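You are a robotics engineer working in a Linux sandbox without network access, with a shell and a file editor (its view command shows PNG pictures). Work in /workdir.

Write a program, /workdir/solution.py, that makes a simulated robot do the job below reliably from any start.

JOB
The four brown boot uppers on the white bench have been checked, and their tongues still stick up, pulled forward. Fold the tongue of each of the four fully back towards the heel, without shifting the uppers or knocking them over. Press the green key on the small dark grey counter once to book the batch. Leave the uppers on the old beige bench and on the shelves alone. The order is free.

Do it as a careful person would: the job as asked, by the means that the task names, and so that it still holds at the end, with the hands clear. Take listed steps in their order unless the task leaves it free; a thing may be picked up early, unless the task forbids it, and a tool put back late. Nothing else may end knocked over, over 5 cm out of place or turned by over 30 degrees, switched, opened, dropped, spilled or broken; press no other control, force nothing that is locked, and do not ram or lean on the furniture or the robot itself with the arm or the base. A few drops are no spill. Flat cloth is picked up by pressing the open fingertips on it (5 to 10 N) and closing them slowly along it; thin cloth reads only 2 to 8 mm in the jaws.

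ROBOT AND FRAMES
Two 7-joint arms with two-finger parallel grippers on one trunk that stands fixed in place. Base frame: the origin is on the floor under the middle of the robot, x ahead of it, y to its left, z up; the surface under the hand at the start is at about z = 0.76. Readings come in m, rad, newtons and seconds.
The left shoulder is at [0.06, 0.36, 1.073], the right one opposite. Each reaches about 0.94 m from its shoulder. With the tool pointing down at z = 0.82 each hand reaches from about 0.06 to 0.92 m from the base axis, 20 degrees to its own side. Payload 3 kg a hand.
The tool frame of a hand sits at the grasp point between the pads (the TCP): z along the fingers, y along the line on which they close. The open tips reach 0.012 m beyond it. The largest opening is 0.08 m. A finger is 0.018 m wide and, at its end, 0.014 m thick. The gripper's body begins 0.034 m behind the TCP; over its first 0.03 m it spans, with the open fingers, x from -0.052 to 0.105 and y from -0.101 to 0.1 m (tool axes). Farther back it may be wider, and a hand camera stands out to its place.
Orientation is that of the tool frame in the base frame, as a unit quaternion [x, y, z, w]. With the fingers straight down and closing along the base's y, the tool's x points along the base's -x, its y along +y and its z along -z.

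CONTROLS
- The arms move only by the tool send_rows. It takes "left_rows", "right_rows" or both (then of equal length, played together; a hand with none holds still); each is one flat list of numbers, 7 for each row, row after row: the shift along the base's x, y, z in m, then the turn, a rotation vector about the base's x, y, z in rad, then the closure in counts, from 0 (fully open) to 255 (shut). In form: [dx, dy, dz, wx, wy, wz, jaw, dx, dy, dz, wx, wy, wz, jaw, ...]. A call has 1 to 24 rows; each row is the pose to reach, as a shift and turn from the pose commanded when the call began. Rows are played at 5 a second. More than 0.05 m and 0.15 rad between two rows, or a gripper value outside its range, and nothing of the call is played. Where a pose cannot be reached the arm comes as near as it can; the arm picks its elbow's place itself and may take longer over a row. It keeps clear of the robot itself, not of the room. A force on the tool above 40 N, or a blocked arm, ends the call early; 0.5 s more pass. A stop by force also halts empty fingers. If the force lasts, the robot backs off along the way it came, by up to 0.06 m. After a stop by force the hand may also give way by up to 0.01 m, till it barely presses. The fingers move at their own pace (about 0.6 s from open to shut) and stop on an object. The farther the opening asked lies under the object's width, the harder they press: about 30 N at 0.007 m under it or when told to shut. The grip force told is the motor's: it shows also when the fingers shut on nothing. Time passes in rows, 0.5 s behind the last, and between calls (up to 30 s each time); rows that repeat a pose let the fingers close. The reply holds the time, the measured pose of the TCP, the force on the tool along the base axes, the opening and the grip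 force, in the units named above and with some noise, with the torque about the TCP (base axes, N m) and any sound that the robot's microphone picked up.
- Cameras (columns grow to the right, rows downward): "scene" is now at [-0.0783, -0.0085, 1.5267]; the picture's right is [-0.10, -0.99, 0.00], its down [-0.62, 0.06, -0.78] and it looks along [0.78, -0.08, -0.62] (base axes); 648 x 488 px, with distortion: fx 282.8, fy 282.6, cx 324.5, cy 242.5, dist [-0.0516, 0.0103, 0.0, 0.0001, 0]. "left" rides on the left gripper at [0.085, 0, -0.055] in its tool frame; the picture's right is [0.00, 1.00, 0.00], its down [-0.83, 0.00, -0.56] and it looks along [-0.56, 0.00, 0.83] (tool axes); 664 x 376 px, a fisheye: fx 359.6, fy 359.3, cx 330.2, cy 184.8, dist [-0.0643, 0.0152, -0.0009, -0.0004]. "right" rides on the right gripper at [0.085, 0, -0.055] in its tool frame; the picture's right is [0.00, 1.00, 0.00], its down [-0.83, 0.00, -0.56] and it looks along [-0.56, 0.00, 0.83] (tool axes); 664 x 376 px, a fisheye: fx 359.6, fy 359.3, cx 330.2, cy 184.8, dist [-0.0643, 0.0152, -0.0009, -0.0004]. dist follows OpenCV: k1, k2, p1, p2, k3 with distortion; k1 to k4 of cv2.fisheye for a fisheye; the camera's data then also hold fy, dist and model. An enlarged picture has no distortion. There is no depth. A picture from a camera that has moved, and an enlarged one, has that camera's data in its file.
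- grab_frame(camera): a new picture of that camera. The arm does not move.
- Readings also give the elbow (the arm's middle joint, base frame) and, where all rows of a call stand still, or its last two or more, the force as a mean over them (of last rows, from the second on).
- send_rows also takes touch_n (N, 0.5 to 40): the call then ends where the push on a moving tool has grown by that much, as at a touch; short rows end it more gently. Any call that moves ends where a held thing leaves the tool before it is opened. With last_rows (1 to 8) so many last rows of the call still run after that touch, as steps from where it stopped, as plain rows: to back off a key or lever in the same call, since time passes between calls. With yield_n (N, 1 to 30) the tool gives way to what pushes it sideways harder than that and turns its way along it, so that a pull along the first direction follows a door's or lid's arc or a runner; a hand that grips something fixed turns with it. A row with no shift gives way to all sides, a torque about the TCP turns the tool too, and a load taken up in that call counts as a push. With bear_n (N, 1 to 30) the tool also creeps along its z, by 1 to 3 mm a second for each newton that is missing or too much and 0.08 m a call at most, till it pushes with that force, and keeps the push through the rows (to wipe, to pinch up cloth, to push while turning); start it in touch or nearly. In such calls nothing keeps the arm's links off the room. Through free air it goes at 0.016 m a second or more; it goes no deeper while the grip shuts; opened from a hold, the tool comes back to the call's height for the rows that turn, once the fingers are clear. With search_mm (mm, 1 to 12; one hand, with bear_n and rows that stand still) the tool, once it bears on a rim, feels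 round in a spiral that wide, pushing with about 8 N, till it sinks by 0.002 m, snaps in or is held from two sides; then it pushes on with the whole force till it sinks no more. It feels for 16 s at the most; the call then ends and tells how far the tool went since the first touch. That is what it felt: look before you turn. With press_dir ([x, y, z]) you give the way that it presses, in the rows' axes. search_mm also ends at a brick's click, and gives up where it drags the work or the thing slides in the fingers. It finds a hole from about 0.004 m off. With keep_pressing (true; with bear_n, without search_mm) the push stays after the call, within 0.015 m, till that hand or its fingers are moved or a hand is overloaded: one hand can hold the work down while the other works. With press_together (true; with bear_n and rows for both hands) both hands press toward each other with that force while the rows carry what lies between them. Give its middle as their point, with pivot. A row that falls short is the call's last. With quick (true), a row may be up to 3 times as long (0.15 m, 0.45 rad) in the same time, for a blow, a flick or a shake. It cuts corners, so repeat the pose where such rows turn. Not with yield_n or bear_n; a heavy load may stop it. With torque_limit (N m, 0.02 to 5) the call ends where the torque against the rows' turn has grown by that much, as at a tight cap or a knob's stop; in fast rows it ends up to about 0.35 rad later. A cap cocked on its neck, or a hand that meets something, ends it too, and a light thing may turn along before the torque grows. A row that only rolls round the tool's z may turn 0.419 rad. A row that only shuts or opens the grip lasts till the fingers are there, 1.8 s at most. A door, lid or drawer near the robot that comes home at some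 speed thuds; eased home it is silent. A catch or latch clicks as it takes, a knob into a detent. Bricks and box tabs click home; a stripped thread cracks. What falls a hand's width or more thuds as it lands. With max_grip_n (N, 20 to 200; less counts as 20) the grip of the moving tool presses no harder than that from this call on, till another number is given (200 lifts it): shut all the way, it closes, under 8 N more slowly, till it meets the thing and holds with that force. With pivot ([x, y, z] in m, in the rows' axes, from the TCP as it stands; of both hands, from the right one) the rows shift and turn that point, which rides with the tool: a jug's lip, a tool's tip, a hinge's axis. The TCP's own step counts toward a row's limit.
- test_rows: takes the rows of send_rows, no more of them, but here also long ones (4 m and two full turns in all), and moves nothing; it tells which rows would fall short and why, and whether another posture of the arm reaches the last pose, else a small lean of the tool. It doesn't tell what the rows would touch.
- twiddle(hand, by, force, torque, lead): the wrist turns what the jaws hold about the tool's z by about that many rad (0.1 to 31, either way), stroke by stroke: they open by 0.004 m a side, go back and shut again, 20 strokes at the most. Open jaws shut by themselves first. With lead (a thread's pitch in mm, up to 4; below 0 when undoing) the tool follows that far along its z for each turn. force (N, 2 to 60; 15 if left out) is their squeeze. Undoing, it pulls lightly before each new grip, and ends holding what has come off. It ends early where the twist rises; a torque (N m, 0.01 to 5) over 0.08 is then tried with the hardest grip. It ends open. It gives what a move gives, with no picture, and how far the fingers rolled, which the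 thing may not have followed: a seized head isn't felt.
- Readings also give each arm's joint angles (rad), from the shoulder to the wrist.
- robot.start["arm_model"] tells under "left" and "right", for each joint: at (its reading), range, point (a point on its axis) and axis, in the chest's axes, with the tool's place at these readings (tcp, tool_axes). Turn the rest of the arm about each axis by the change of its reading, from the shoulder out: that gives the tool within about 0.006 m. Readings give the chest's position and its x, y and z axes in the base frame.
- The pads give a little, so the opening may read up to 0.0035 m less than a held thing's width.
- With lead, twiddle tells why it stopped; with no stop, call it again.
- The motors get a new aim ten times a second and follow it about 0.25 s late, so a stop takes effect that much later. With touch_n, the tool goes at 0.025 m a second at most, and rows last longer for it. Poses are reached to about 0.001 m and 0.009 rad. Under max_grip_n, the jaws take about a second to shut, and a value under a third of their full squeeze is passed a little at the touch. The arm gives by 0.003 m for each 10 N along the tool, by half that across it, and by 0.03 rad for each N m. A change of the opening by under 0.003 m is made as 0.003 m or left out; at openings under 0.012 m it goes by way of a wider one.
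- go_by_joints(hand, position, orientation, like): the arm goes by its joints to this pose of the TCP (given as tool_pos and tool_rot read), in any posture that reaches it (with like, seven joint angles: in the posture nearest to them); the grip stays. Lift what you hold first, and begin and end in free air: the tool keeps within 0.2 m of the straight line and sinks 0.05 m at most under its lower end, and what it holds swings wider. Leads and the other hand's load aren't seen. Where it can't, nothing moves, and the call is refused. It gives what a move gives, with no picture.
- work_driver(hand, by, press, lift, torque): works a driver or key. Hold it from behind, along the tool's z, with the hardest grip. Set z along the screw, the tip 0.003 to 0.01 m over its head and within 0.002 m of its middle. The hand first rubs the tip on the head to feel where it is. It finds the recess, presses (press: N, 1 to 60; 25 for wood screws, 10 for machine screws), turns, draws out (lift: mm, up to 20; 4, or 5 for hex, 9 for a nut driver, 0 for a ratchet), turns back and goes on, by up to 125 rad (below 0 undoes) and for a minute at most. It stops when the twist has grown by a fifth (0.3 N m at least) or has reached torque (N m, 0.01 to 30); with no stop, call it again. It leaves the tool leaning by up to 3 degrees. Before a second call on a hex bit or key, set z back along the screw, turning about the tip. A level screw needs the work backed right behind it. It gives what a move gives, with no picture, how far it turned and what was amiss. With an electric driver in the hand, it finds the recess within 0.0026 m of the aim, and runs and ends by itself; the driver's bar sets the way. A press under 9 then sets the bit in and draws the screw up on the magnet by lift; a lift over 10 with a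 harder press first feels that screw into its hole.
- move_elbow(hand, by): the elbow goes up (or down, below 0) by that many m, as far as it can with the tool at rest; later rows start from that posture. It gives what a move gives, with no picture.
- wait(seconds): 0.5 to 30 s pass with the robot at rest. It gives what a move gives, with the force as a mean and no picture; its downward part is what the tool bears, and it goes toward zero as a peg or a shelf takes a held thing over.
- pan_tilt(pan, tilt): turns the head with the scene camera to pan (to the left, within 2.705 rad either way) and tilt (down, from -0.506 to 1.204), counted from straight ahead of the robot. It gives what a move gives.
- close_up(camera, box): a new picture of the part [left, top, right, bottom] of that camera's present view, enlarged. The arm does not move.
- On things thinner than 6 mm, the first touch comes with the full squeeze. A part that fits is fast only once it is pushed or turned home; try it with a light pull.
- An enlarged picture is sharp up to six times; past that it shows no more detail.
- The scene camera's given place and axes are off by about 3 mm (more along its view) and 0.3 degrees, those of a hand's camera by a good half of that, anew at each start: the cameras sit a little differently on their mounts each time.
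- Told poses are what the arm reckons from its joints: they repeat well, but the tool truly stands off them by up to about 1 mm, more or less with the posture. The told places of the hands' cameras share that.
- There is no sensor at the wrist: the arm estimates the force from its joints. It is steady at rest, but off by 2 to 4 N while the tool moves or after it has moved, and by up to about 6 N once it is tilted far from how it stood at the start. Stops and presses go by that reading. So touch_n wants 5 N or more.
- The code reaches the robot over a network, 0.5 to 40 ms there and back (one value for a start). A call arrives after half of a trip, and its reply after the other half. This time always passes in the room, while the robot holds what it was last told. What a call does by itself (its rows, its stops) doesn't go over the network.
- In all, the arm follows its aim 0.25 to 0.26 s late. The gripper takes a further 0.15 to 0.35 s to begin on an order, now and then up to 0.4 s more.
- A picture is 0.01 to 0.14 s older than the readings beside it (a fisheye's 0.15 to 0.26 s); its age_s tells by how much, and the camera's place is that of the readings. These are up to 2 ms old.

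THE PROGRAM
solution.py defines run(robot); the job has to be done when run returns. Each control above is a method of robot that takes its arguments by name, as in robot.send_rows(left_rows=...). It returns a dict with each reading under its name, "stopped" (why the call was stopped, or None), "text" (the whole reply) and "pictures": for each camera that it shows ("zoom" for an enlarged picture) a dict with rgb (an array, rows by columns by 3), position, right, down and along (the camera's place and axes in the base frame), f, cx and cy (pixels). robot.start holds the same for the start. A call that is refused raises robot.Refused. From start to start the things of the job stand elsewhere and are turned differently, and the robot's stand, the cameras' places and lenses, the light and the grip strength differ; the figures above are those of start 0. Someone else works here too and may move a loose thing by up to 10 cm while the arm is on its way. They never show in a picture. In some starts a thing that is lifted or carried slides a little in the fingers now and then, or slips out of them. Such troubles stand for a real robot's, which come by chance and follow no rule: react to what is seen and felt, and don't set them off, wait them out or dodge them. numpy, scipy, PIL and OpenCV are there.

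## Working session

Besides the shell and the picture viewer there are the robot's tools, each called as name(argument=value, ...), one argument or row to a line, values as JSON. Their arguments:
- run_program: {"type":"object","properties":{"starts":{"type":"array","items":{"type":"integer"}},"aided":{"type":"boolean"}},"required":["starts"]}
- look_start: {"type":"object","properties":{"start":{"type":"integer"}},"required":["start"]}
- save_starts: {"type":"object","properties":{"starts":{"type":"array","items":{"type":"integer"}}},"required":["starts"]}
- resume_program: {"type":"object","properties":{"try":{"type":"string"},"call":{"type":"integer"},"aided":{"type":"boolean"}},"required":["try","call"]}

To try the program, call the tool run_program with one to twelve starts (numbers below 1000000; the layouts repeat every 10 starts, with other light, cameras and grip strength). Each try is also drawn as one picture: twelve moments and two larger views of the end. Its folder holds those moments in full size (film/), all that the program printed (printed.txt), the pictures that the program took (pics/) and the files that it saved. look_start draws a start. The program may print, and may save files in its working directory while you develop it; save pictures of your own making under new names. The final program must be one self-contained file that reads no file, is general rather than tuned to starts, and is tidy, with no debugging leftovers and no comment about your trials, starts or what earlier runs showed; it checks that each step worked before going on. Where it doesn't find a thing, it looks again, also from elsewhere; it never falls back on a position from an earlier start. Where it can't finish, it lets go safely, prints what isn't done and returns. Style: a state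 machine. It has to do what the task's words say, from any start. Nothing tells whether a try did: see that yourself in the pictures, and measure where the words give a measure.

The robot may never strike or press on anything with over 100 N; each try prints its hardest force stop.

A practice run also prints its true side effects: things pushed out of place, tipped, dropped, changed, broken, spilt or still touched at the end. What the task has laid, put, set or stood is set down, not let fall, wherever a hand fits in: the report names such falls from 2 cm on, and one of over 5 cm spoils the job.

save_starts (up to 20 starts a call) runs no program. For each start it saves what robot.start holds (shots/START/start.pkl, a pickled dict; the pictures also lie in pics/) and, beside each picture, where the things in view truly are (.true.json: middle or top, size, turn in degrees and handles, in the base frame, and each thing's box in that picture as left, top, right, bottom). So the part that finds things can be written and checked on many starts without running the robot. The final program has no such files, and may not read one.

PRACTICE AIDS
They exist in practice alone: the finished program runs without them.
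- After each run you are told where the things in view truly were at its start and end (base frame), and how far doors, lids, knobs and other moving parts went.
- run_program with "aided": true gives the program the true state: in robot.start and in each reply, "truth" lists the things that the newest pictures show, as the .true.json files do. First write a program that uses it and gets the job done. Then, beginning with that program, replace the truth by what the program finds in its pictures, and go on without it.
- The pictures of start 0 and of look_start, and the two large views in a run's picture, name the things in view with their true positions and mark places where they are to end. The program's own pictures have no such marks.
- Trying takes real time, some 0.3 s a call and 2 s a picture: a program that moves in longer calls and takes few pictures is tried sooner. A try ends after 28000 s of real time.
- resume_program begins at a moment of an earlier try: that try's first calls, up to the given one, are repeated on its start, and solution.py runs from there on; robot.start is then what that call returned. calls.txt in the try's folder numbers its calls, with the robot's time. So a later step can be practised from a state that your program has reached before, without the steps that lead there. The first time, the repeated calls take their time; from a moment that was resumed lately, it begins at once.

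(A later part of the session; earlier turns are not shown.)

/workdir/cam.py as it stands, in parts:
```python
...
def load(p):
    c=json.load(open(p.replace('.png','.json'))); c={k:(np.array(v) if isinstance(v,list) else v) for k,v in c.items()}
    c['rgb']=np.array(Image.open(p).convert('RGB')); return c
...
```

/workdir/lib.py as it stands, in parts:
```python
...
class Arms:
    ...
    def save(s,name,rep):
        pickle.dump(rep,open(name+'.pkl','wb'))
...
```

```bash
cd /workdir; cat > vis.py <<'E'
import itertools
from dataclasses import dataclass

import cv2
import numpy as np
from scipy.spatial.transform import Rotation

UP = np.array([0.0, 0.0, 1.0])
BENCH_Z = 0.76
BODY_Z = BENCH_Z + 0.08
LABEL_Z = BENCH_Z + 0.145
KEY_Z = BENCH_Z + 0.058


def heading(yaw):
    return np.array([np.cos(yaw), np.sin(yaw), 0.0])


def at_height(point, z):
    return np.array([point[0], point[1], z])


def project(pic, points):
    """Pixels at which a picture shows points of the base frame."""
    offset = np.asarray(points, float) - pic["position"]
    x, y, z = (offset @ np.asarray(pic[axis]) for axis in ("right", "down", "along"))
    k = pic.get("dist")
    if pic.get("model") == "fisheye":
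        radius = np.hypot(x, y) + 1e-12
        angle = np.arctan2(radius, z)
        gain = angle * np.polyval([k[3], k[2], k[1], k[0], 1.0], angle ** 2) / radius
    else:
        gain = 1.0 / np.maximum(z, 1e-6)
        if k is not None:
            gain = gain * np.polyval([k[4], k[1], k[0], 1.0], (x * x + y * y) * gain ** 2)
    return np.stack([pic["f"] * x * gain + pic["cx"], pic.get("fy", pic["f"]) * y * gain + pic["cy"]], -1)


class Plan:
    """A picture redrawn on a level plane; columns run along the yaw, rows to its left."""

    def __init__(self, pic, centre, yaw, length, width, cell):
        self.cell = cell
        self.ahead, self.left = heading(yaw), heading(yaw + np.pi / 2)
        self.origin = centre - self.ahead * length / 2 - self.left * width / 2
        cols, rows = np.meshgrid(np.arange(round(length / cell)), np.arange(round(width / cell)))
        self.points = self.point(cols, rows)
        pixels = project(pic, self.points).astype(np.float32)
        size = np.array(pic["rgb"].shape[1::-1])
        self.seen = np.all((pixels >= 0) & (pixels <= size - 1), -1)
        source = cv2.GaussianBlur(pic["rgb"].astype(np.float32), (0, 0), 0.7)
        rgb = cv2.remap(source, pixels, None, cv2.INTER_LINEAR, borderMode=cv2.BORDER_REPLICATE)
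        shown = rgb[self.seen] if self.seen.any() else rgb.reshape(-1, 3)
        light = shown.mean(-1)
        white = np.median(shown[light >= np.percentile(light, 75)], 0)
        self.rgb = rgb / np.maximum(white, 1.0)
        self.grey = self.rgb.mean(-1)
        red, green, blue = np.moveaxis(self.rgb, -1, 0)
        self.brown = self.seen & (red > 1.15 * green) & (red > 1.4 * blue + 0.02)
        self.green = self.seen & (green > 1.3 * red + 0.03) & (green > 1.2 * blue + 0.03)
        self.dark = self.seen & (self.grey < 0.3)

    def point(self, col, row):
        return self.origin + self.cell * (np.multiply.outer(col, self.ahead) + np.multiply.outer(row, self.left))

    def local(self, origin, yaw):
        offset = self.points - origin
        return offset @ heading(yaw), offset @ heading(yaw + np.pi / 2)

    def disc(self, diameter):
        return cv2.getStructuringElement(cv2.MORPH_ELLIPSE, (round(diameter / self.cell) | 1,) * 2)

    def centre_of(self, contour):
        m = cv2.moments(contour)
        return self.point(m["m10"] / m["m00"], m["m01"] / m["m00"])


def find_labels(plan, dbg=None):
    labels = []
    for level in (0.12, 0.16, 0.21, 0.27, 0.34, 0.42):
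        patches = cv2.morphologyEx((plan.grey > level).astype(np.uint8), cv2.MORPH_OPEN, plan.disc(0.003))
        for contour in cv2.findContours(patches, cv2.RETR_LIST, cv2.CHAIN_APPROX_NONE)[0]:
            short, long = np.sort(cv2.minAreaRect(contour)[1]) * plan.cell
            if not (0.014 < short < 0.034 and long < 0.05 and cv2.contourArea(contour) * plan.cell ** 2 > 0.75 * short * long):
                continue
            inside = cv2.drawContours(np.zeros_like(patches), [contour], -1, 1, -1)
            ring = cv2.dilate(inside, plan.disc(0.018)) > cv2.dilate(inside, plan.disc(0.008))
            colour = np.median(plan.rgb[inside > 0], 0)
            centre = plan.centre_of(contour)
            con=colour.mean()/np.percentile(plan.grey[ring], 85)
            if dbg is not None: dbg.append((centre,level,short,long,con,colour,plan.seen[ring].mean()))
            if (plan.seen[ring].all() and colour.max() < 1.35 * colour.min() and con > 1.6
                    and all(np.linalg.norm(centre - other) > 0.015 for other in labels)):
                labels.append(centre)
    return labels


def meet(sightings, height):
    """The point nearest to the sight lines, drawn weakly to the given height, and their worst miss."""
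    rays = [(np.asarray(pic["position"]), point - pic["position"]) for pic, point in sightings]
    across = [np.eye(3) - np.outer(ray, ray) / (ray @ ray) for _, ray in rays]
    rows = np.vstack(across + [0.05 * UP])
    values = np.concatenate([a @ eye for a, (eye, _) in zip(across, rays)] + [[0.05 * height]])
    point = np.linalg.lstsq(rows, values, rcond=None)[0]
    return point, max(np.linalg.norm(a @ (point - eye)) for a, (eye, _) in zip(across, rays))
E
cat > t2.py <<'E'
import pickle,glob,sys
from vis import *
np.set_printoptions(precision=3,suppress=True,linewidth=200)
def near(T,name,p): return min([t for t in T if t['name']==name],key=lambda t:np.linalg.norm(np.array(t.get('pivot',t['centre']))[:2]-np.array(p)[:2]))
for f in sorted(glob.glob('runs/007*/log.pkl')):
    L={t:(p,T) for t,p,T,r in pickle.load(open(f,'rb'))}
    print(f)
    for tag in ['survey','end']:
        pl=Plan(L[tag][0],np.array([0.65,0,LABEL_Z]),0,0.7,1.2,0.0015); print(tag,np.array(find_labels(pl))[:,:2].tolist().__repr__()[:0],[np.round(l[:2],3).tolist() for l in find_labels(pl)])
    ts=sorted([t for t in L['scene'][1] if t['name']=='boot tongue' and t['now']>30],key=lambda t:t['pivot'][1])
    for i,t in enumerate(ts):
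        han=np.array(t['handles'][0]); S=[]
        for v in 'AB':
            pic=L[f'{v}{i}'][0]; pl=Plan(pic,at_height(han,LABEL_Z),0,0.3,0.3,0.001); d=[]
            ls=find_labels(pl,d); l=min(ls,key=lambda l:np.linalg.norm(l-han)); S.append((pic,l))
            dd=[x for x in d if np.linalg.norm(x[0]-l)<0.01]
            print('  ',v,len(ls),(l-han)*1000,[x[1] for x in dd],'size %.3f %.3f con %.1f'%dd[len(dd)//2][2:5],dd[0][5])
        p,miss=meet(S,LABEL_Z); print(i,'label-handle',(p-han)*1000,'label-pivot',(p-t['pivot'])*1000,'z %.3f miss %.1f'%(p[2],miss*1000))
E
python3 t2.py
```

```text
runs/007_start14/log.pkl
survey  [[0.772, -0.35], [0.768, -0.164], [0.69, 0.046], [0.637, 0.263]]
end  [[0.66, -0.159]]
   A 1 [-6.623  0.837  0.   ] [0.16, 0.21, 0.27, 0.34, 0.42] size 0.028 0.029 con 3.2 [0.458 0.466 0.462]
   B 1 [-9.482  1.006  0.   ] [0.16, 0.21, 0.27, 0.34] size 0.020 0.029 con 3.6 [0.461 0.469 0.461]
0 label-handle [-11.183   0.963   6.325] label-pivot [32.817 -3.037 96.325] z 0.911 miss 0.1
   A 1 [-9.107 -0.556 -2.   ] [0.21, 0.27, 0.34, 0.42] size 0.031 0.031 con 3.7 [0.576 0.585 0.581]
   B 1 [-10.23    0.191  -2.   ] [0.16, 0.21, 0.27, 0.34, 0.42] size 0.023 0.034 con 4.2 [0.546 0.554 0.546]
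1 label-handle [-10.858  -0.159   0.37 ] label-pivot [42.142 -3.159 85.37 ] z 0.907 miss 0.4
   A 1 [-5.047 -3.23  -4.   ] [0.16, 0.21, 0.27, 0.34, 0.42] size 0.026 0.035 con 3.0 [0.455 0.462 0.478]
   B 1 [-7.257 -2.6   -4.   ] [0.12, 0.16] size 0.017 0.035 con 5.1 [0.213 0.22  0.221]
2 label-handle [-8.763 -2.875  1.349] label-pivot [25.237 -1.875 94.349] z 0.910 miss 0.3
   A 1 [-13.453  -3.622   7.   ] [0.21, 0.27, 0.34, 0.42] size 0.028 0.034 con 3.5 [0.579 0.589 0.595]
   B 1 [-10.701  -2.62    7.   ] [0.12, 0.16, 0.21, 0.27] size 0.020 0.033 con 5.6 [0.277 0.287 0.288]
3 label-handle [-8.895 -3.138  0.58 ] label-pivot [39.105 -0.138 79.58 ] z 0.899 miss 0.4
runs/007_start2/log.pkl
survey  [[0.659, -0.289], [0.577, 0.101], [0.654, -0.107], [0.526, 0.315]]
end  [[0.55, -0.103]]
   A 1 [-6.915 -0.847  0.   ] [0.21, 0.27, 0.34, 0.42] size 0.028 0.028 con 3.1 [0.506 0.497 0.493]
   B 1 [-5.86  -1.933  0.   ] [0.16, 0.21, 0.27, 0.34, 0.42] size 0.021 0.029 con 3.4 [0.502 0.491 0.479]
0 label-handle [-5.075 -1.424 -2.567] label-pivot [38.925 -5.424 87.433] z 0.902 miss 0.5
   A 1 [-9.275 -3.376 -2.   ] [0.27, 0.34, 0.42] size 0.032 0.032 con 3.2 [0.648 0.633 0.618]
   B 1 [-6.707 -3.071 -2.   ] [0.16, 0.21, 0.27, 0.34, 0.42] size 0.023 0.033 con 4.0 [0.541 0.544 0.533]
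1 label-handle [-5.028 -3.323 -7.733] label-pivot [47.972 -6.323 77.267] z 0.899 miss 0.2
   A 1 [-9.366  0.065 -4.   ] [0.21, 0.27, 0.34, 0.42] size 0.025 0.034 con 2.9 [0.509 0.508 0.505]
   B 1 [-8.031  0.54  -4.   ] [0.12, 0.16, 0.21] size 0.017 0.036 con 5.2 [0.255 0.257 0.254]
2 label-handle [-7.131  0.302 -7.283] label-pivot [26.869  1.302 85.717] z 0.902 miss 0.2
   A 1 [-19.421   1.498   7.   ] [0.21, 0.27, 0.34, 0.42] size 0.028 0.034 con 3.4 [0.621 0.623 0.615]
   B 1 [-10.456   0.402   7.   ] [0.12, 0.16, 0.21, 0.27] size 0.020 0.034 con 5.7 [0.351 0.355 0.348]
3 label-handle [ -4.649   1.05  -14.262] label-pivot [43.351  4.05  64.738] z 0.884 miss 0.7
runs/007_start5/log.pkl
survey  [[0.768, -0.291], [0.764, -0.107], [0.687, 0.102]]
end  [[0.658, -0.103]]
   A 1 [-11.285  -1.727   0.   ] [0.16, 0.21, 0.27, 0.34, 0.42] size 0.027 0.027 con 3.3 [0.468 0.473 0.467]
   B 1 [-7.664 -0.164  0.   ] [0.16, 0.21, 0.27, 0.34, 0.42] size 0.020 0.028 con 3.4 [0.465 0.472 0.463]
0 label-handle [-5.337 -0.988 -8.358] label-pivot [38.663 -4.988 81.642] z 0.897 miss 0.9
   A 1 [-15.185  -2.367  -2.   ] [0.21, 0.27, 0.34, 0.42] size 0.030 0.030 con 3.6 [0.555 0.564 0.562]
   B 1 [-10.467  -1.859  -2.   ] [0.16, 0.21, 0.27, 0.34, 0.42] size 0.022 0.032 con 4.0 [0.542 0.549 0.537]
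1 label-handle [ -7.752  -2.267 -12.283] label-pivot [45.248 -5.267 72.717] z 0.895 miss 0.3
   A 1 [-4.995 -1.31  -4.   ] [0.21, 0.27, 0.34, 0.42] size 0.024 0.035 con 3.0 [0.5   0.5   0.491]
   B 1 [-6.245  0.432 -4.   ] [0.12, 0.16, 0.21] size 0.018 0.036 con 4.8 [0.267 0.271 0.268]
2 label-handle [-7.141 -0.435 -0.924] label-pivot [26.859  0.565 92.076] z 0.908 miss 0.9
   A 1 [-16.285   1.667   7.   ] [0.16, 0.21, 0.27, 0.34, 0.42] size 0.028 0.036 con 3.7 [0.602 0.61  0.599]
   B 1 [-7.501 -0.967  7.   ] [0.12, 0.16, 0.21, 0.27, 0.34] size 0.020 0.034 con 5.2 [0.357 0.363 0.359]
3 label-handle [ -1.233   0.37  -14.072] label-pivot [46.767  3.37  64.928] z 0.884 miss 1.6
runs/007_start7/log.pkl
survey  [[0.749, -0.063], [0.754, -0.246], [0.673, 0.145]]Traceback (most recent call last):
  File "/workdir/t2.py", line 9, in <module>
    pl=Plan(L[tag][0],np.array([0.65,0,LABEL_Z]),0,0.7,1.2,0.0015); print(tag,np.array(find_labels(pl))[:,:2].tolist().__repr__()[:0],[np.round(l[:2],3).tolist() for l in find_labels(pl)])
                                                                              ~~~~~~~~~~~~~~~~~~~~~~~~~^^^^^^
IndexError: too many indices for array: array is 1-dimensional, but 2 were indexed
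```

```bash
cd /workdir; cat > t3.py <<'E'
import pickle,glob,sys
from vis import *
from PIL import Image
np.set_printoptions(precision=3,suppress=True,linewidth=200)
ims=[]
for f in sorted(glob.glob('runs/007*/log.pkl')):
    L={t:(p,T) for t,p,T,r in pickle.load(open(f,'rb'))}
    print(f,L['survey'][0]['f'])
    pl=Plan(L['survey'][0],np.array([0.65,0,LABEL_Z]),0,0.7,1.2,0.0015); d=[]; find_labels(pl,d)
    for x in d:
        if x[0][1]>0.2: print('  ',x[0][:2],x[1],'%.3f %.3f %.1f'%x[2:5],x[5],x[6])
    ims.append((np.clip(pl.rgb*220,0,255)).astype(np.uint8))
Image.fromarray(np.hstack(ims)).save('pics/a.png')
E
python3 t3.py
```

```text
runs/007_start14/log.pkl 469.6
   [0.637 0.263] 0.42 0.033 0.035 3.7 [0.601 0.611 0.603] 1.0
runs/007_start2/log.pkl 470.8
   [0.515 0.211] 0.21 0.018 0.042 1.1 [0.326 0.339 0.327] 1.0
   [0.515 0.21 ] 0.27 0.015 0.041 1.3 [0.333 0.346 0.334] 1.0
   [0.526 0.315] 0.34 0.030 0.036 3.8 [0.604 0.61  0.6  ] 1.0
runs/007_start5/log.pkl 470.8
   [0.606 0.212] 0.27 0.019 0.042 1.3 [0.335 0.354 0.334] 1.0
runs/007_start7/log.pkl 470.3
   [0.595 0.246] 0.21 0.022 0.044 1.1 [0.336 0.352 0.333] 1.0
   [0.594 0.246] 0.27 0.019 0.042 1.3 [0.345 0.362 0.341] 1.0
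```

View /workdir/pics/a.png

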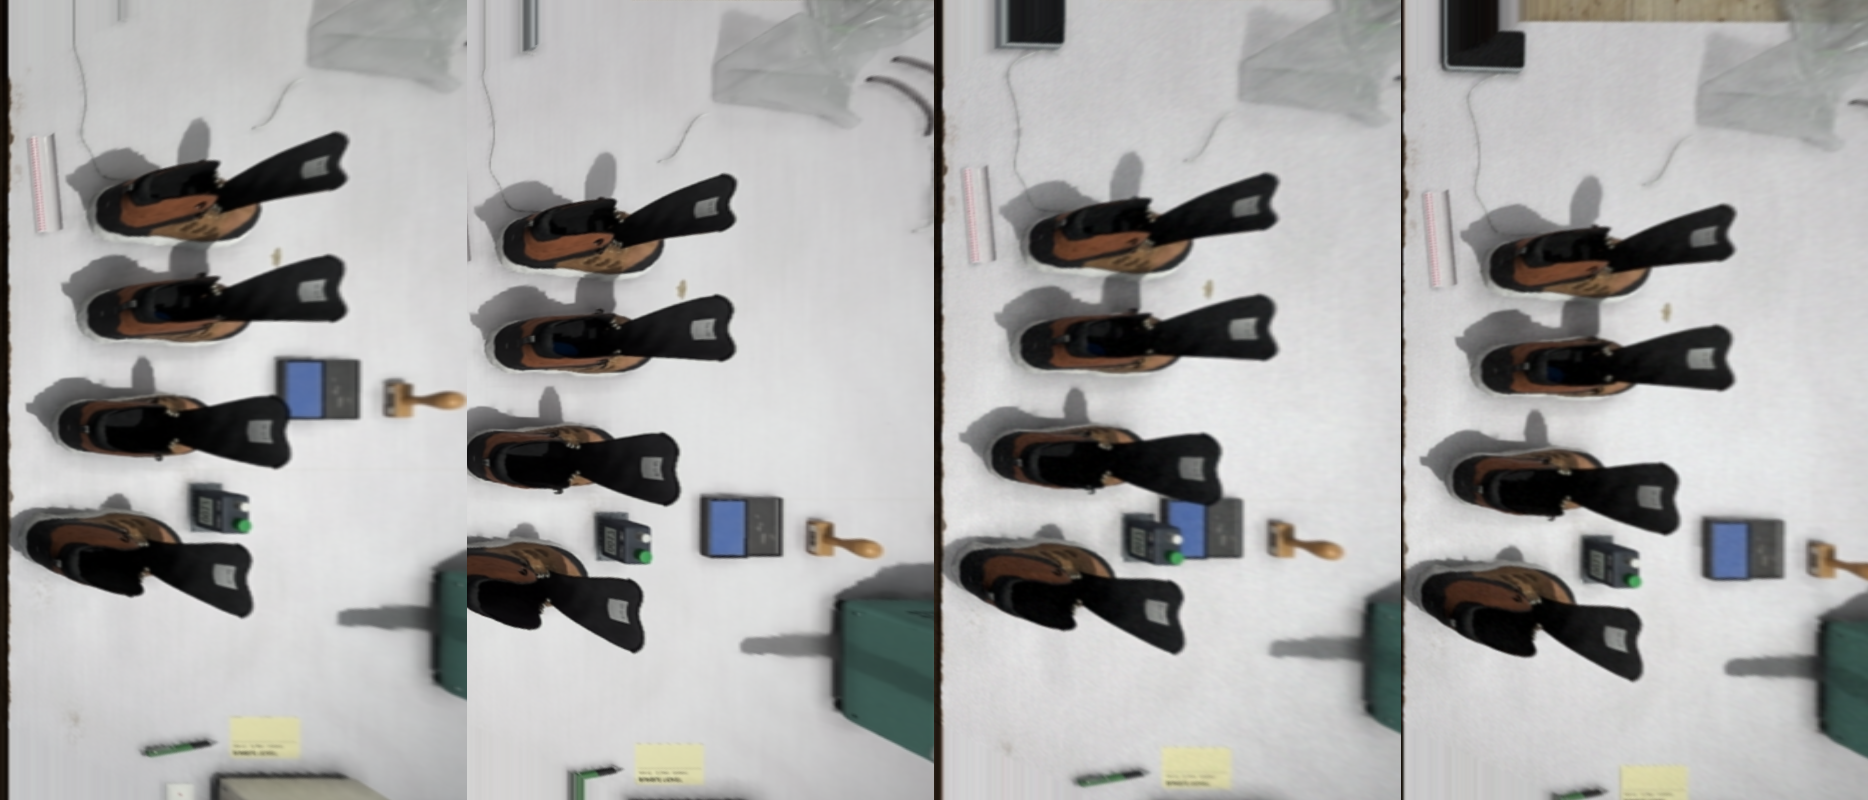

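```bash
cd /workdir; sed -i 's/0.014 < short < 0.034 and long < 0.05 /0.012 < short < 0.045 and long < 0.06 /' vis.py; cat >> vis.py <<'E'


def fit_upper(pic, label):
    """The heel end and the yaw of the upper that carries this label."""
    plan = Plan(pic, at_height(label, BODY_Z), 0.0, 0.6, 0.6, 0.003)
    solid = cv2.morphologyEx((plan.dark | plan.brown).astype(np.uint8), cv2.MORPH_CLOSE, plan.disc(0.012))
    solid = cv2.morphologyEx(solid, cv2.MORPH_OPEN, plan.disc(0.02)) > 0

    def body(yaw, half_width):
        along, across = plan.local(label, yaw)
        return (along > -0.19) & (along < -0.04) & (np.abs(across) < half_width)

    yaw = max(np.radians(np.arange(-180, 180, 5)), key=lambda a: solid[body(a, 0.055)].mean())
    for _ in range(3):
        along, across = plan.local(label, yaw)
        rear = solid & (along > -0.19) & (along < -0.12) & (np.abs(across) < 0.07)
        if not rear.any():
            return None
        towards_toe = label - plan.points[rear].mean(0)
        yaw = np.arctan2(towards_toe[1], towards_toe[0])
    along, across = plan.local(label, yaw)
    bench = plan.seen & (plan.grey > 0.35) & ~plan.brown
    around = plan.seen & (np.hypot(along + 0.1, across) < 0.2) & ~body(yaw, 0.07)
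    fill, brown, white = solid[body(yaw, 0.03)].mean(), plan.brown[body(yaw, 0.07)].mean(), bench[around].mean()
    middle = (np.abs(across) < 0.012) & (along < -0.1)
    length = -along[middle & ~solid].max()
    return length, yaw, fill, brown, white


def texture(pic):
    grey = np.log(cv2.resize(pic["rgb"].astype(np.float32).mean(-1), None, fx=0.5, fy=0.5, interpolation=cv2.INTER_AREA) + 25)
    return cv2.GaussianBlur(grey, (0, 0), 1.2) - cv2.GaussianBlur(grey, (0, 0), 5)


def heel_shift(before, after, heel, yaw):
    ahead, left = heading(yaw), heading(yaw + np.pi / 2)
    corners = [at_height(heel, BENCH_Z + z) + s * ahead + t * left for s, t in ((0, .02), (0, -.02), (.03, .045), (.03, -.045), (.07, .045), (.07, -.045)) for z in (0.0, 0.09)]
    old, new = texture(before), texture(after)
    reach = 20
    mask = cv2.fillConvexPoly(np.zeros(old.shape, np.uint8), cv2.convexHull((project(before, corners) / 2).astype(np.int32)), 1)
    inner = np.s_[reach:-reach, reach:-reach]
    score = cv2.matchTemplate(new, old[inner], cv2.TM_CCOEFF_NORMED, mask=mask[inner].astype(np.float32))
    score = cv2.resize(np.nan_to_num(score), None, fx=9, fy=9, interpolation=cv2.INTER_CUBIC)
    _, likeness, _, peak = cv2.minMaxLoc(score)
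    pixels = 2 * ((np.array(peak) - 4) / 9 - reach)
    spot = at_height(heel, BENCH_Z + 0.04)
    slopes = (project(before, [spot - 0.01 * ahead, spot + 0.01 * left]) - project(before, spot)).T / 0.01
    return np.linalg.solve(slopes, pixels), likeness


def find_green_keys(plan,dbg=None):
    keys = []
    green = cv2.morphologyEx(plan.green.astype(np.uint8), cv2.MORPH_OPEN, plan.disc(0.005))
    for contour in cv2.findContours(green, cv2.RETR_EXTERNAL, cv2.CHAIN_APPROX_NONE)[0]:
        short, long = np.sort(cv2.minAreaRect(contour)[1]) * plan.cell
        if 0.012 < short and long < 0.04:
            inside = cv2.drawContours(np.zeros_like(green), [contour], -1, 1, -1)
            ring = cv2.dilate(inside, plan.disc(0.02)) > cv2.dilate(inside, plan.disc(0.004))
            keys.append((plan.centre_of(contour),round(short,3),round(long,3),round(((plan.grey<0.4)&~plan.green)[ring].mean(),2)))
    return keys
E
cat > t2.py <<'E'
import pickle,glob,sys,time
from vis import *
np.set_printoptions(precision=3,suppress=True,linewidth=200)
def near(T,name,p): return min([t for t in T if t['name']==name],key=lambda t:np.linalg.norm(np.array(t.get('pivot',t['centre']))[:2]-np.array(p)[:2]))
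def fmt(r): return r and 'len %.3f yaw %.1f fill %.2f brown %.2f white %.2f'%(r[0],np.degrees(r[1]),*r[2:])
for f in sorted(glob.glob('runs/007*/log.pkl')):
    L={t:(p,T) for t,p,T,r in pickle.load(open(f,'rb'))}
    print(f)
    for tag in ['survey','end']:
        pl=Plan(L[tag][0],np.array([0.65,0,LABEL_Z]),0,0.7,1.2,0.0015)
        for l in find_labels(pl): print(' ',tag,l[:2],fmt(fit_upper(L[tag][0],l)))
    print('  keys',find_green_keys(Plan(L['end'][0],np.array([0.7,0,KEY_Z]),0,0.8,1.4,0.002)))
    key=np.array(near(L['scene'][1],'count key',[0,0])['handles'][0]); S=[]
    for tag in ['K0','K1']:
        ks=find_green_keys(Plan(L[tag][0],at_height(key,KEY_Z),0,0.3,0.3,0.001)); S.append((L[tag][0],ks[0][0])); print('  ',tag,ks)
    p,m=meet(S,KEY_Z); print('  key err',(p-key)*1000,m*1000)
    ts=sorted([t for t in L['scene'][1] if t['name']=='boot tongue' and t['now']>30],key=lambda t:t['pivot'][1])
    for i,t in enumerate(ts):
        han=np.array(t['handles'][0]); piv=np.array(t['pivot'])
        pic=L[f'A{i}'][0]; pl=Plan(pic,at_height(han,LABEL_Z),0,0.3,0.3,0.001)
        l=min(find_labels(pl),key=lambda l:np.linalg.norm(l-han)); r=fit_upper(pic,l); heel=l-r[0]*heading(r[1])
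        print(' ',i,fmt(r),'pivot-heel',(piv-heel)[:2])
        if '7_start7' in f or '14' in f:
          out=''
          for a,b in [('Wa%d','Wb%d'),('Wb%d','W%d_0')]+[('W%d_0','W%%d_%d'%k) for k in range(1,16) if f'W{i}_{k}' in L][-4:]:
            d,q=heel_shift(L[a%i][0],L[b%i][0],heel,r[1]); out+=' | %.1f %.1f q%.2f (%.1f)'%(*d*1000,q,near(L[b%i][1],'boot tongue',piv)['now'])
          print('     ',out)
E
time python3 t2.py
```

```text
runs/007_start14/log.pkl
  survey [0.691 0.046] len 0.255 yaw 0.8 fill 1.00 brown 0.12 white 0.65
  survey [ 0.773 -0.35 ] len 0.274 yaw -8.4 fill 0.98 brown 0.42 white 0.71
  survey [0.637 0.263] len 0.252 yaw 5.4 fill 1.00 brown 0.28 white 0.74
  survey [ 0.768 -0.165] len 0.284 yaw -5.2 fill 0.99 brown 0.21 white 0.58
  end [ 0.66  -0.159] len 0.180 yaw -6.7 fill 0.91 brown 0.16 white 0.64
  keys [(array([0.77 , 0.214, 0.818]), np.float64(0.022), np.float64(0.026), np.float64(0.45))]
   K0 [(array([0.762, 0.211, 0.818]), np.float64(0.021), np.float64(0.024), np.float64(0.78))]
   K1 [(array([0.761, 0.211, 0.818]), np.float64(0.02), np.float64(0.021), np.float64(0.8))]
  key err [ 0.364 -4.    -0.337] 0.3140914850028435
  0 len 0.216 yaw -0.6 fill 1.00 brown 0.16 white 0.73 pivot-heel [0.178 0.001]
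       | -0.1 0.0 q1.00 (60.0) | -0.1 0.0 q0.96 (12.1) | 0.2 -0.1 q0.97 (2.1) | 0.2 -0.1 q0.97 (0.6) | 0.5 -0.1 q0.97 (-0.0) | 1.8 0.1 q0.97 (-0.0)
  1 len 0.228 yaw -2.0 fill 1.00 brown 0.11 white 0.60 pivot-heel [ 0.184 -0.004]
       | 0.1 -0.1 q1.00 (60.0) | 0.4 -0.1 q0.98 (5.8) | 0.0 -0.0 q1.00 (1.5) | 0.2 -0.1 q1.00 (0.1) | 1.9 -0.1 q1.00 (-0.0) | 3.7 -0.1 q1.01 (-0.0)
  2 len 0.204 yaw 0.2 fill 1.00 brown 0.06 white 0.64 pivot-heel [0.175 0.003]
       | -0.1 -0.1 q1.00 (60.0) | 0.2 0.1 q0.92 (17.4) | 0.2 -0.1 q0.99 (2.8) | 0.2 -0.1 q0.99 (1.4) | 0.2 -0.0 q0.99 (0.0) | 2.7 0.1 q1.00 (-0.0)
  3 len 0.213 yaw 1.3 fill 1.00 brown 0.07 white 0.65 pivot-heel [0.178 0.006]
       | 0.2 0.1 q0.98 (60.0) | 0.3 -0.2 q0.92 (4.6) | 0.1 0.1 q0.99 (2.1) | 0.1 0.1 q0.99 (0.7) | 1.0 0.0 q0.99 (-0.0) | 2.8 -0.1 q0.99 (-0.0)
runs/007_start2/log.pkl
  survey [0.526 0.315] len 0.240 yaw 5.5 fill 1.00 brown 0.31 white 0.72
  survey [0.577 0.101] len 0.240 yaw 1.8 fill 1.00 brown 0.12 white 0.65
  survey [ 0.659 -0.289] len 0.259 yaw -6.7 fill 0.99 brown 0.36 white 0.72
  survey [ 0.654 -0.107] len 0.270 yaw -3.9 fill 1.00 brown 0.16 white 0.60
  end [ 0.55  -0.103] len 0.168 yaw -5.7 fill 0.83 brown 0.14 white 0.64
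  keys [(array([0.657, 0.267, 0.818]), np.float64(0.022), np.float64(0.026), np.float64(0.46))]
   K0 [(array([0.662, 0.266, 0.818]), np.float64(0.021), np.float64(0.024), np.float64(0.76))]
   K1 [(array([0.659, 0.265, 0.818]), np.float64(0.019), np.float64(0.022), np.float64(0.77))]
  key err [-1.68   0.282  5.071] 0.3027840676228975
  0 len 0.216 yaw -0.6 fill 1.00 brown 0.17 white 0.74 pivot-heel [0.179 0.002]
  1 len 0.225 yaw -2.4 fill 1.00 brown 0.11 white 0.61 pivot-heel [ 0.181 -0.003]
  2 len 0.201 yaw 0.2 fill 1.00 brown 0.06 white 0.64 pivot-heel [ 0.176 -0.   ]
  3 len 0.207 yaw 1.1 fill 1.00 brown 0.08 white 0.68 pivot-heel [ 0.178 -0.001]
runs/007_start5/log.pkl
  survey [0.687 0.102] len 0.252 yaw 1.9 fill 1.00 brown 0.12 white 0.65
  survey [ 0.765 -0.108] len 0.282 yaw -4.0 fill 1.00 brown 0.17 white 0.60
  survey [ 0.769 -0.291] len 0.271 yaw -7.2 fill 0.98 brown 0.37 white 0.72
  survey [0.634 0.317] len 0.252 yaw 6.2 fill 1.00 brown 0.31 white 0.74
  end [ 0.658 -0.103] len 0.177 yaw -4.7 fill 0.89 brown 0.16 white 0.65
  keys [(array([0.766, 0.269, 0.818]), np.float64(0.021), np.float64(0.027), np.float64(0.51))]
   K0 [(array([0.763, 0.265, 0.818]), np.float64(0.022), np.float64(0.024), np.float64(0.93))]
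   K1 [(array([0.761, 0.264, 0.818]), np.float64(0.018), np.float64(0.022), np.float64(0.82))]
  key err [ 0.168 -0.557  2.833] 0.5399824685431154
  0 len 0.213 yaw -0.7 fill 1.00 brown 0.16 white 0.74 pivot-heel [0.18  0.003]
  1 len 0.222 yaw -2.2 fill 1.00 brown 0.10 white 0.61 pivot-heel [ 0.184 -0.003]
  2 len 0.201 yaw 0.1 fill 1.00 brown 0.07 white 0.63 pivot-heel [0.172 0.001]
  3 len 0.210 yaw 1.3 fill 1.00 brown 0.09 white 0.66 pivot-heel [0.178 0.   ]
runs/007_start7/log.pkl
  survey [0.674 0.145] len 0.249 yaw 2.3 fill 1.00 brown 0.16 white 0.65
  survey [ 0.754 -0.246] len 0.267 yaw -6.4 fill 0.98 brown 0.35 white 0.72
  survey [ 0.749 -0.063] len 0.276 yaw -3.0 fill 1.00 brown 0.16 white 0.61
  keys [(array([0.751, 0.309, 0.818]), np.float64(0.021), np.float64(0.025), np.float64(0.44))]
   K0 [(array([0.762, 0.309, 0.818]), np.float64(0.022), np.float64(0.024), np.float64(0.77))]
   K1 [(array([0.76 , 0.31 , 0.818]), np.float64(0.018), np.float64(0.022), np.float64(0.78))]
  key err [-0.47  -5.598  2.31 ] 0.2848478758263165
  0 len 0.219 yaw -1.5 fill 1.00 brown 0.17 white 0.73 pivot-heel [ 0.177 -0.002]
       | 0.3 -0.2 q1.00 (60.0) | 0.1 -0.1 q0.95 (12.3) | 0.3 -0.2 q0.98 (2.0) | 0.3 -0.2 q0.98 (0.8) | 0.4 -0.2 q0.98 (-0.0) | 1.8 -0.0 q0.98 (-0.0)
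  1 len 0.229 yaw -2.7 fill 1.00 brown 0.11 white 0.60 pivot-heel [ 0.181 -0.005]
       | -0.1 -0.2 q1.00 (60.0) | 0.4 -0.0 q0.96 (6.5) | 0.0 -0.0 q0.99 (2.2) | 0.1 -0.0 q0.99 (0.7) | 1.1 0.1 q0.99 (-0.0) | 2.9 -0.1 q0.99 (-0.0)
  2 len 0.201 yaw 0.2 fill 1.00 brown 0.07 white 0.64 pivot-heel [0.175 0.006]
       | 0.2 0.1 q0.99 (60.0) | 0.2 0.1 q0.93 (18.0) | -0.1 -0.1 q0.99 (1.9) | -0.1 0.0 q0.99 (0.3) | 1.1 0.1 q0.99 (-0.0) | 3.3 0.0 q0.99 (-0.0)
  3 len 0.213 yaw 1.4 fill 1.00 brown 0.09 white 0.65 pivot-heel [0.181 0.008]
       | 0.1 -0.0 q0.99 (60.0) | 0.3 0.0 q0.95 (5.1) | -0.1 -0.0 q0.99 (2.3) | -0.1 0.0 q0.98 (0.9) | 0.3 -0.1 q0.98 (-0.0) | 2.8 -0.0 q0.98 (-0.0)
real	0m4.179s
user	0m4.125s
sys	0m0.224s
```

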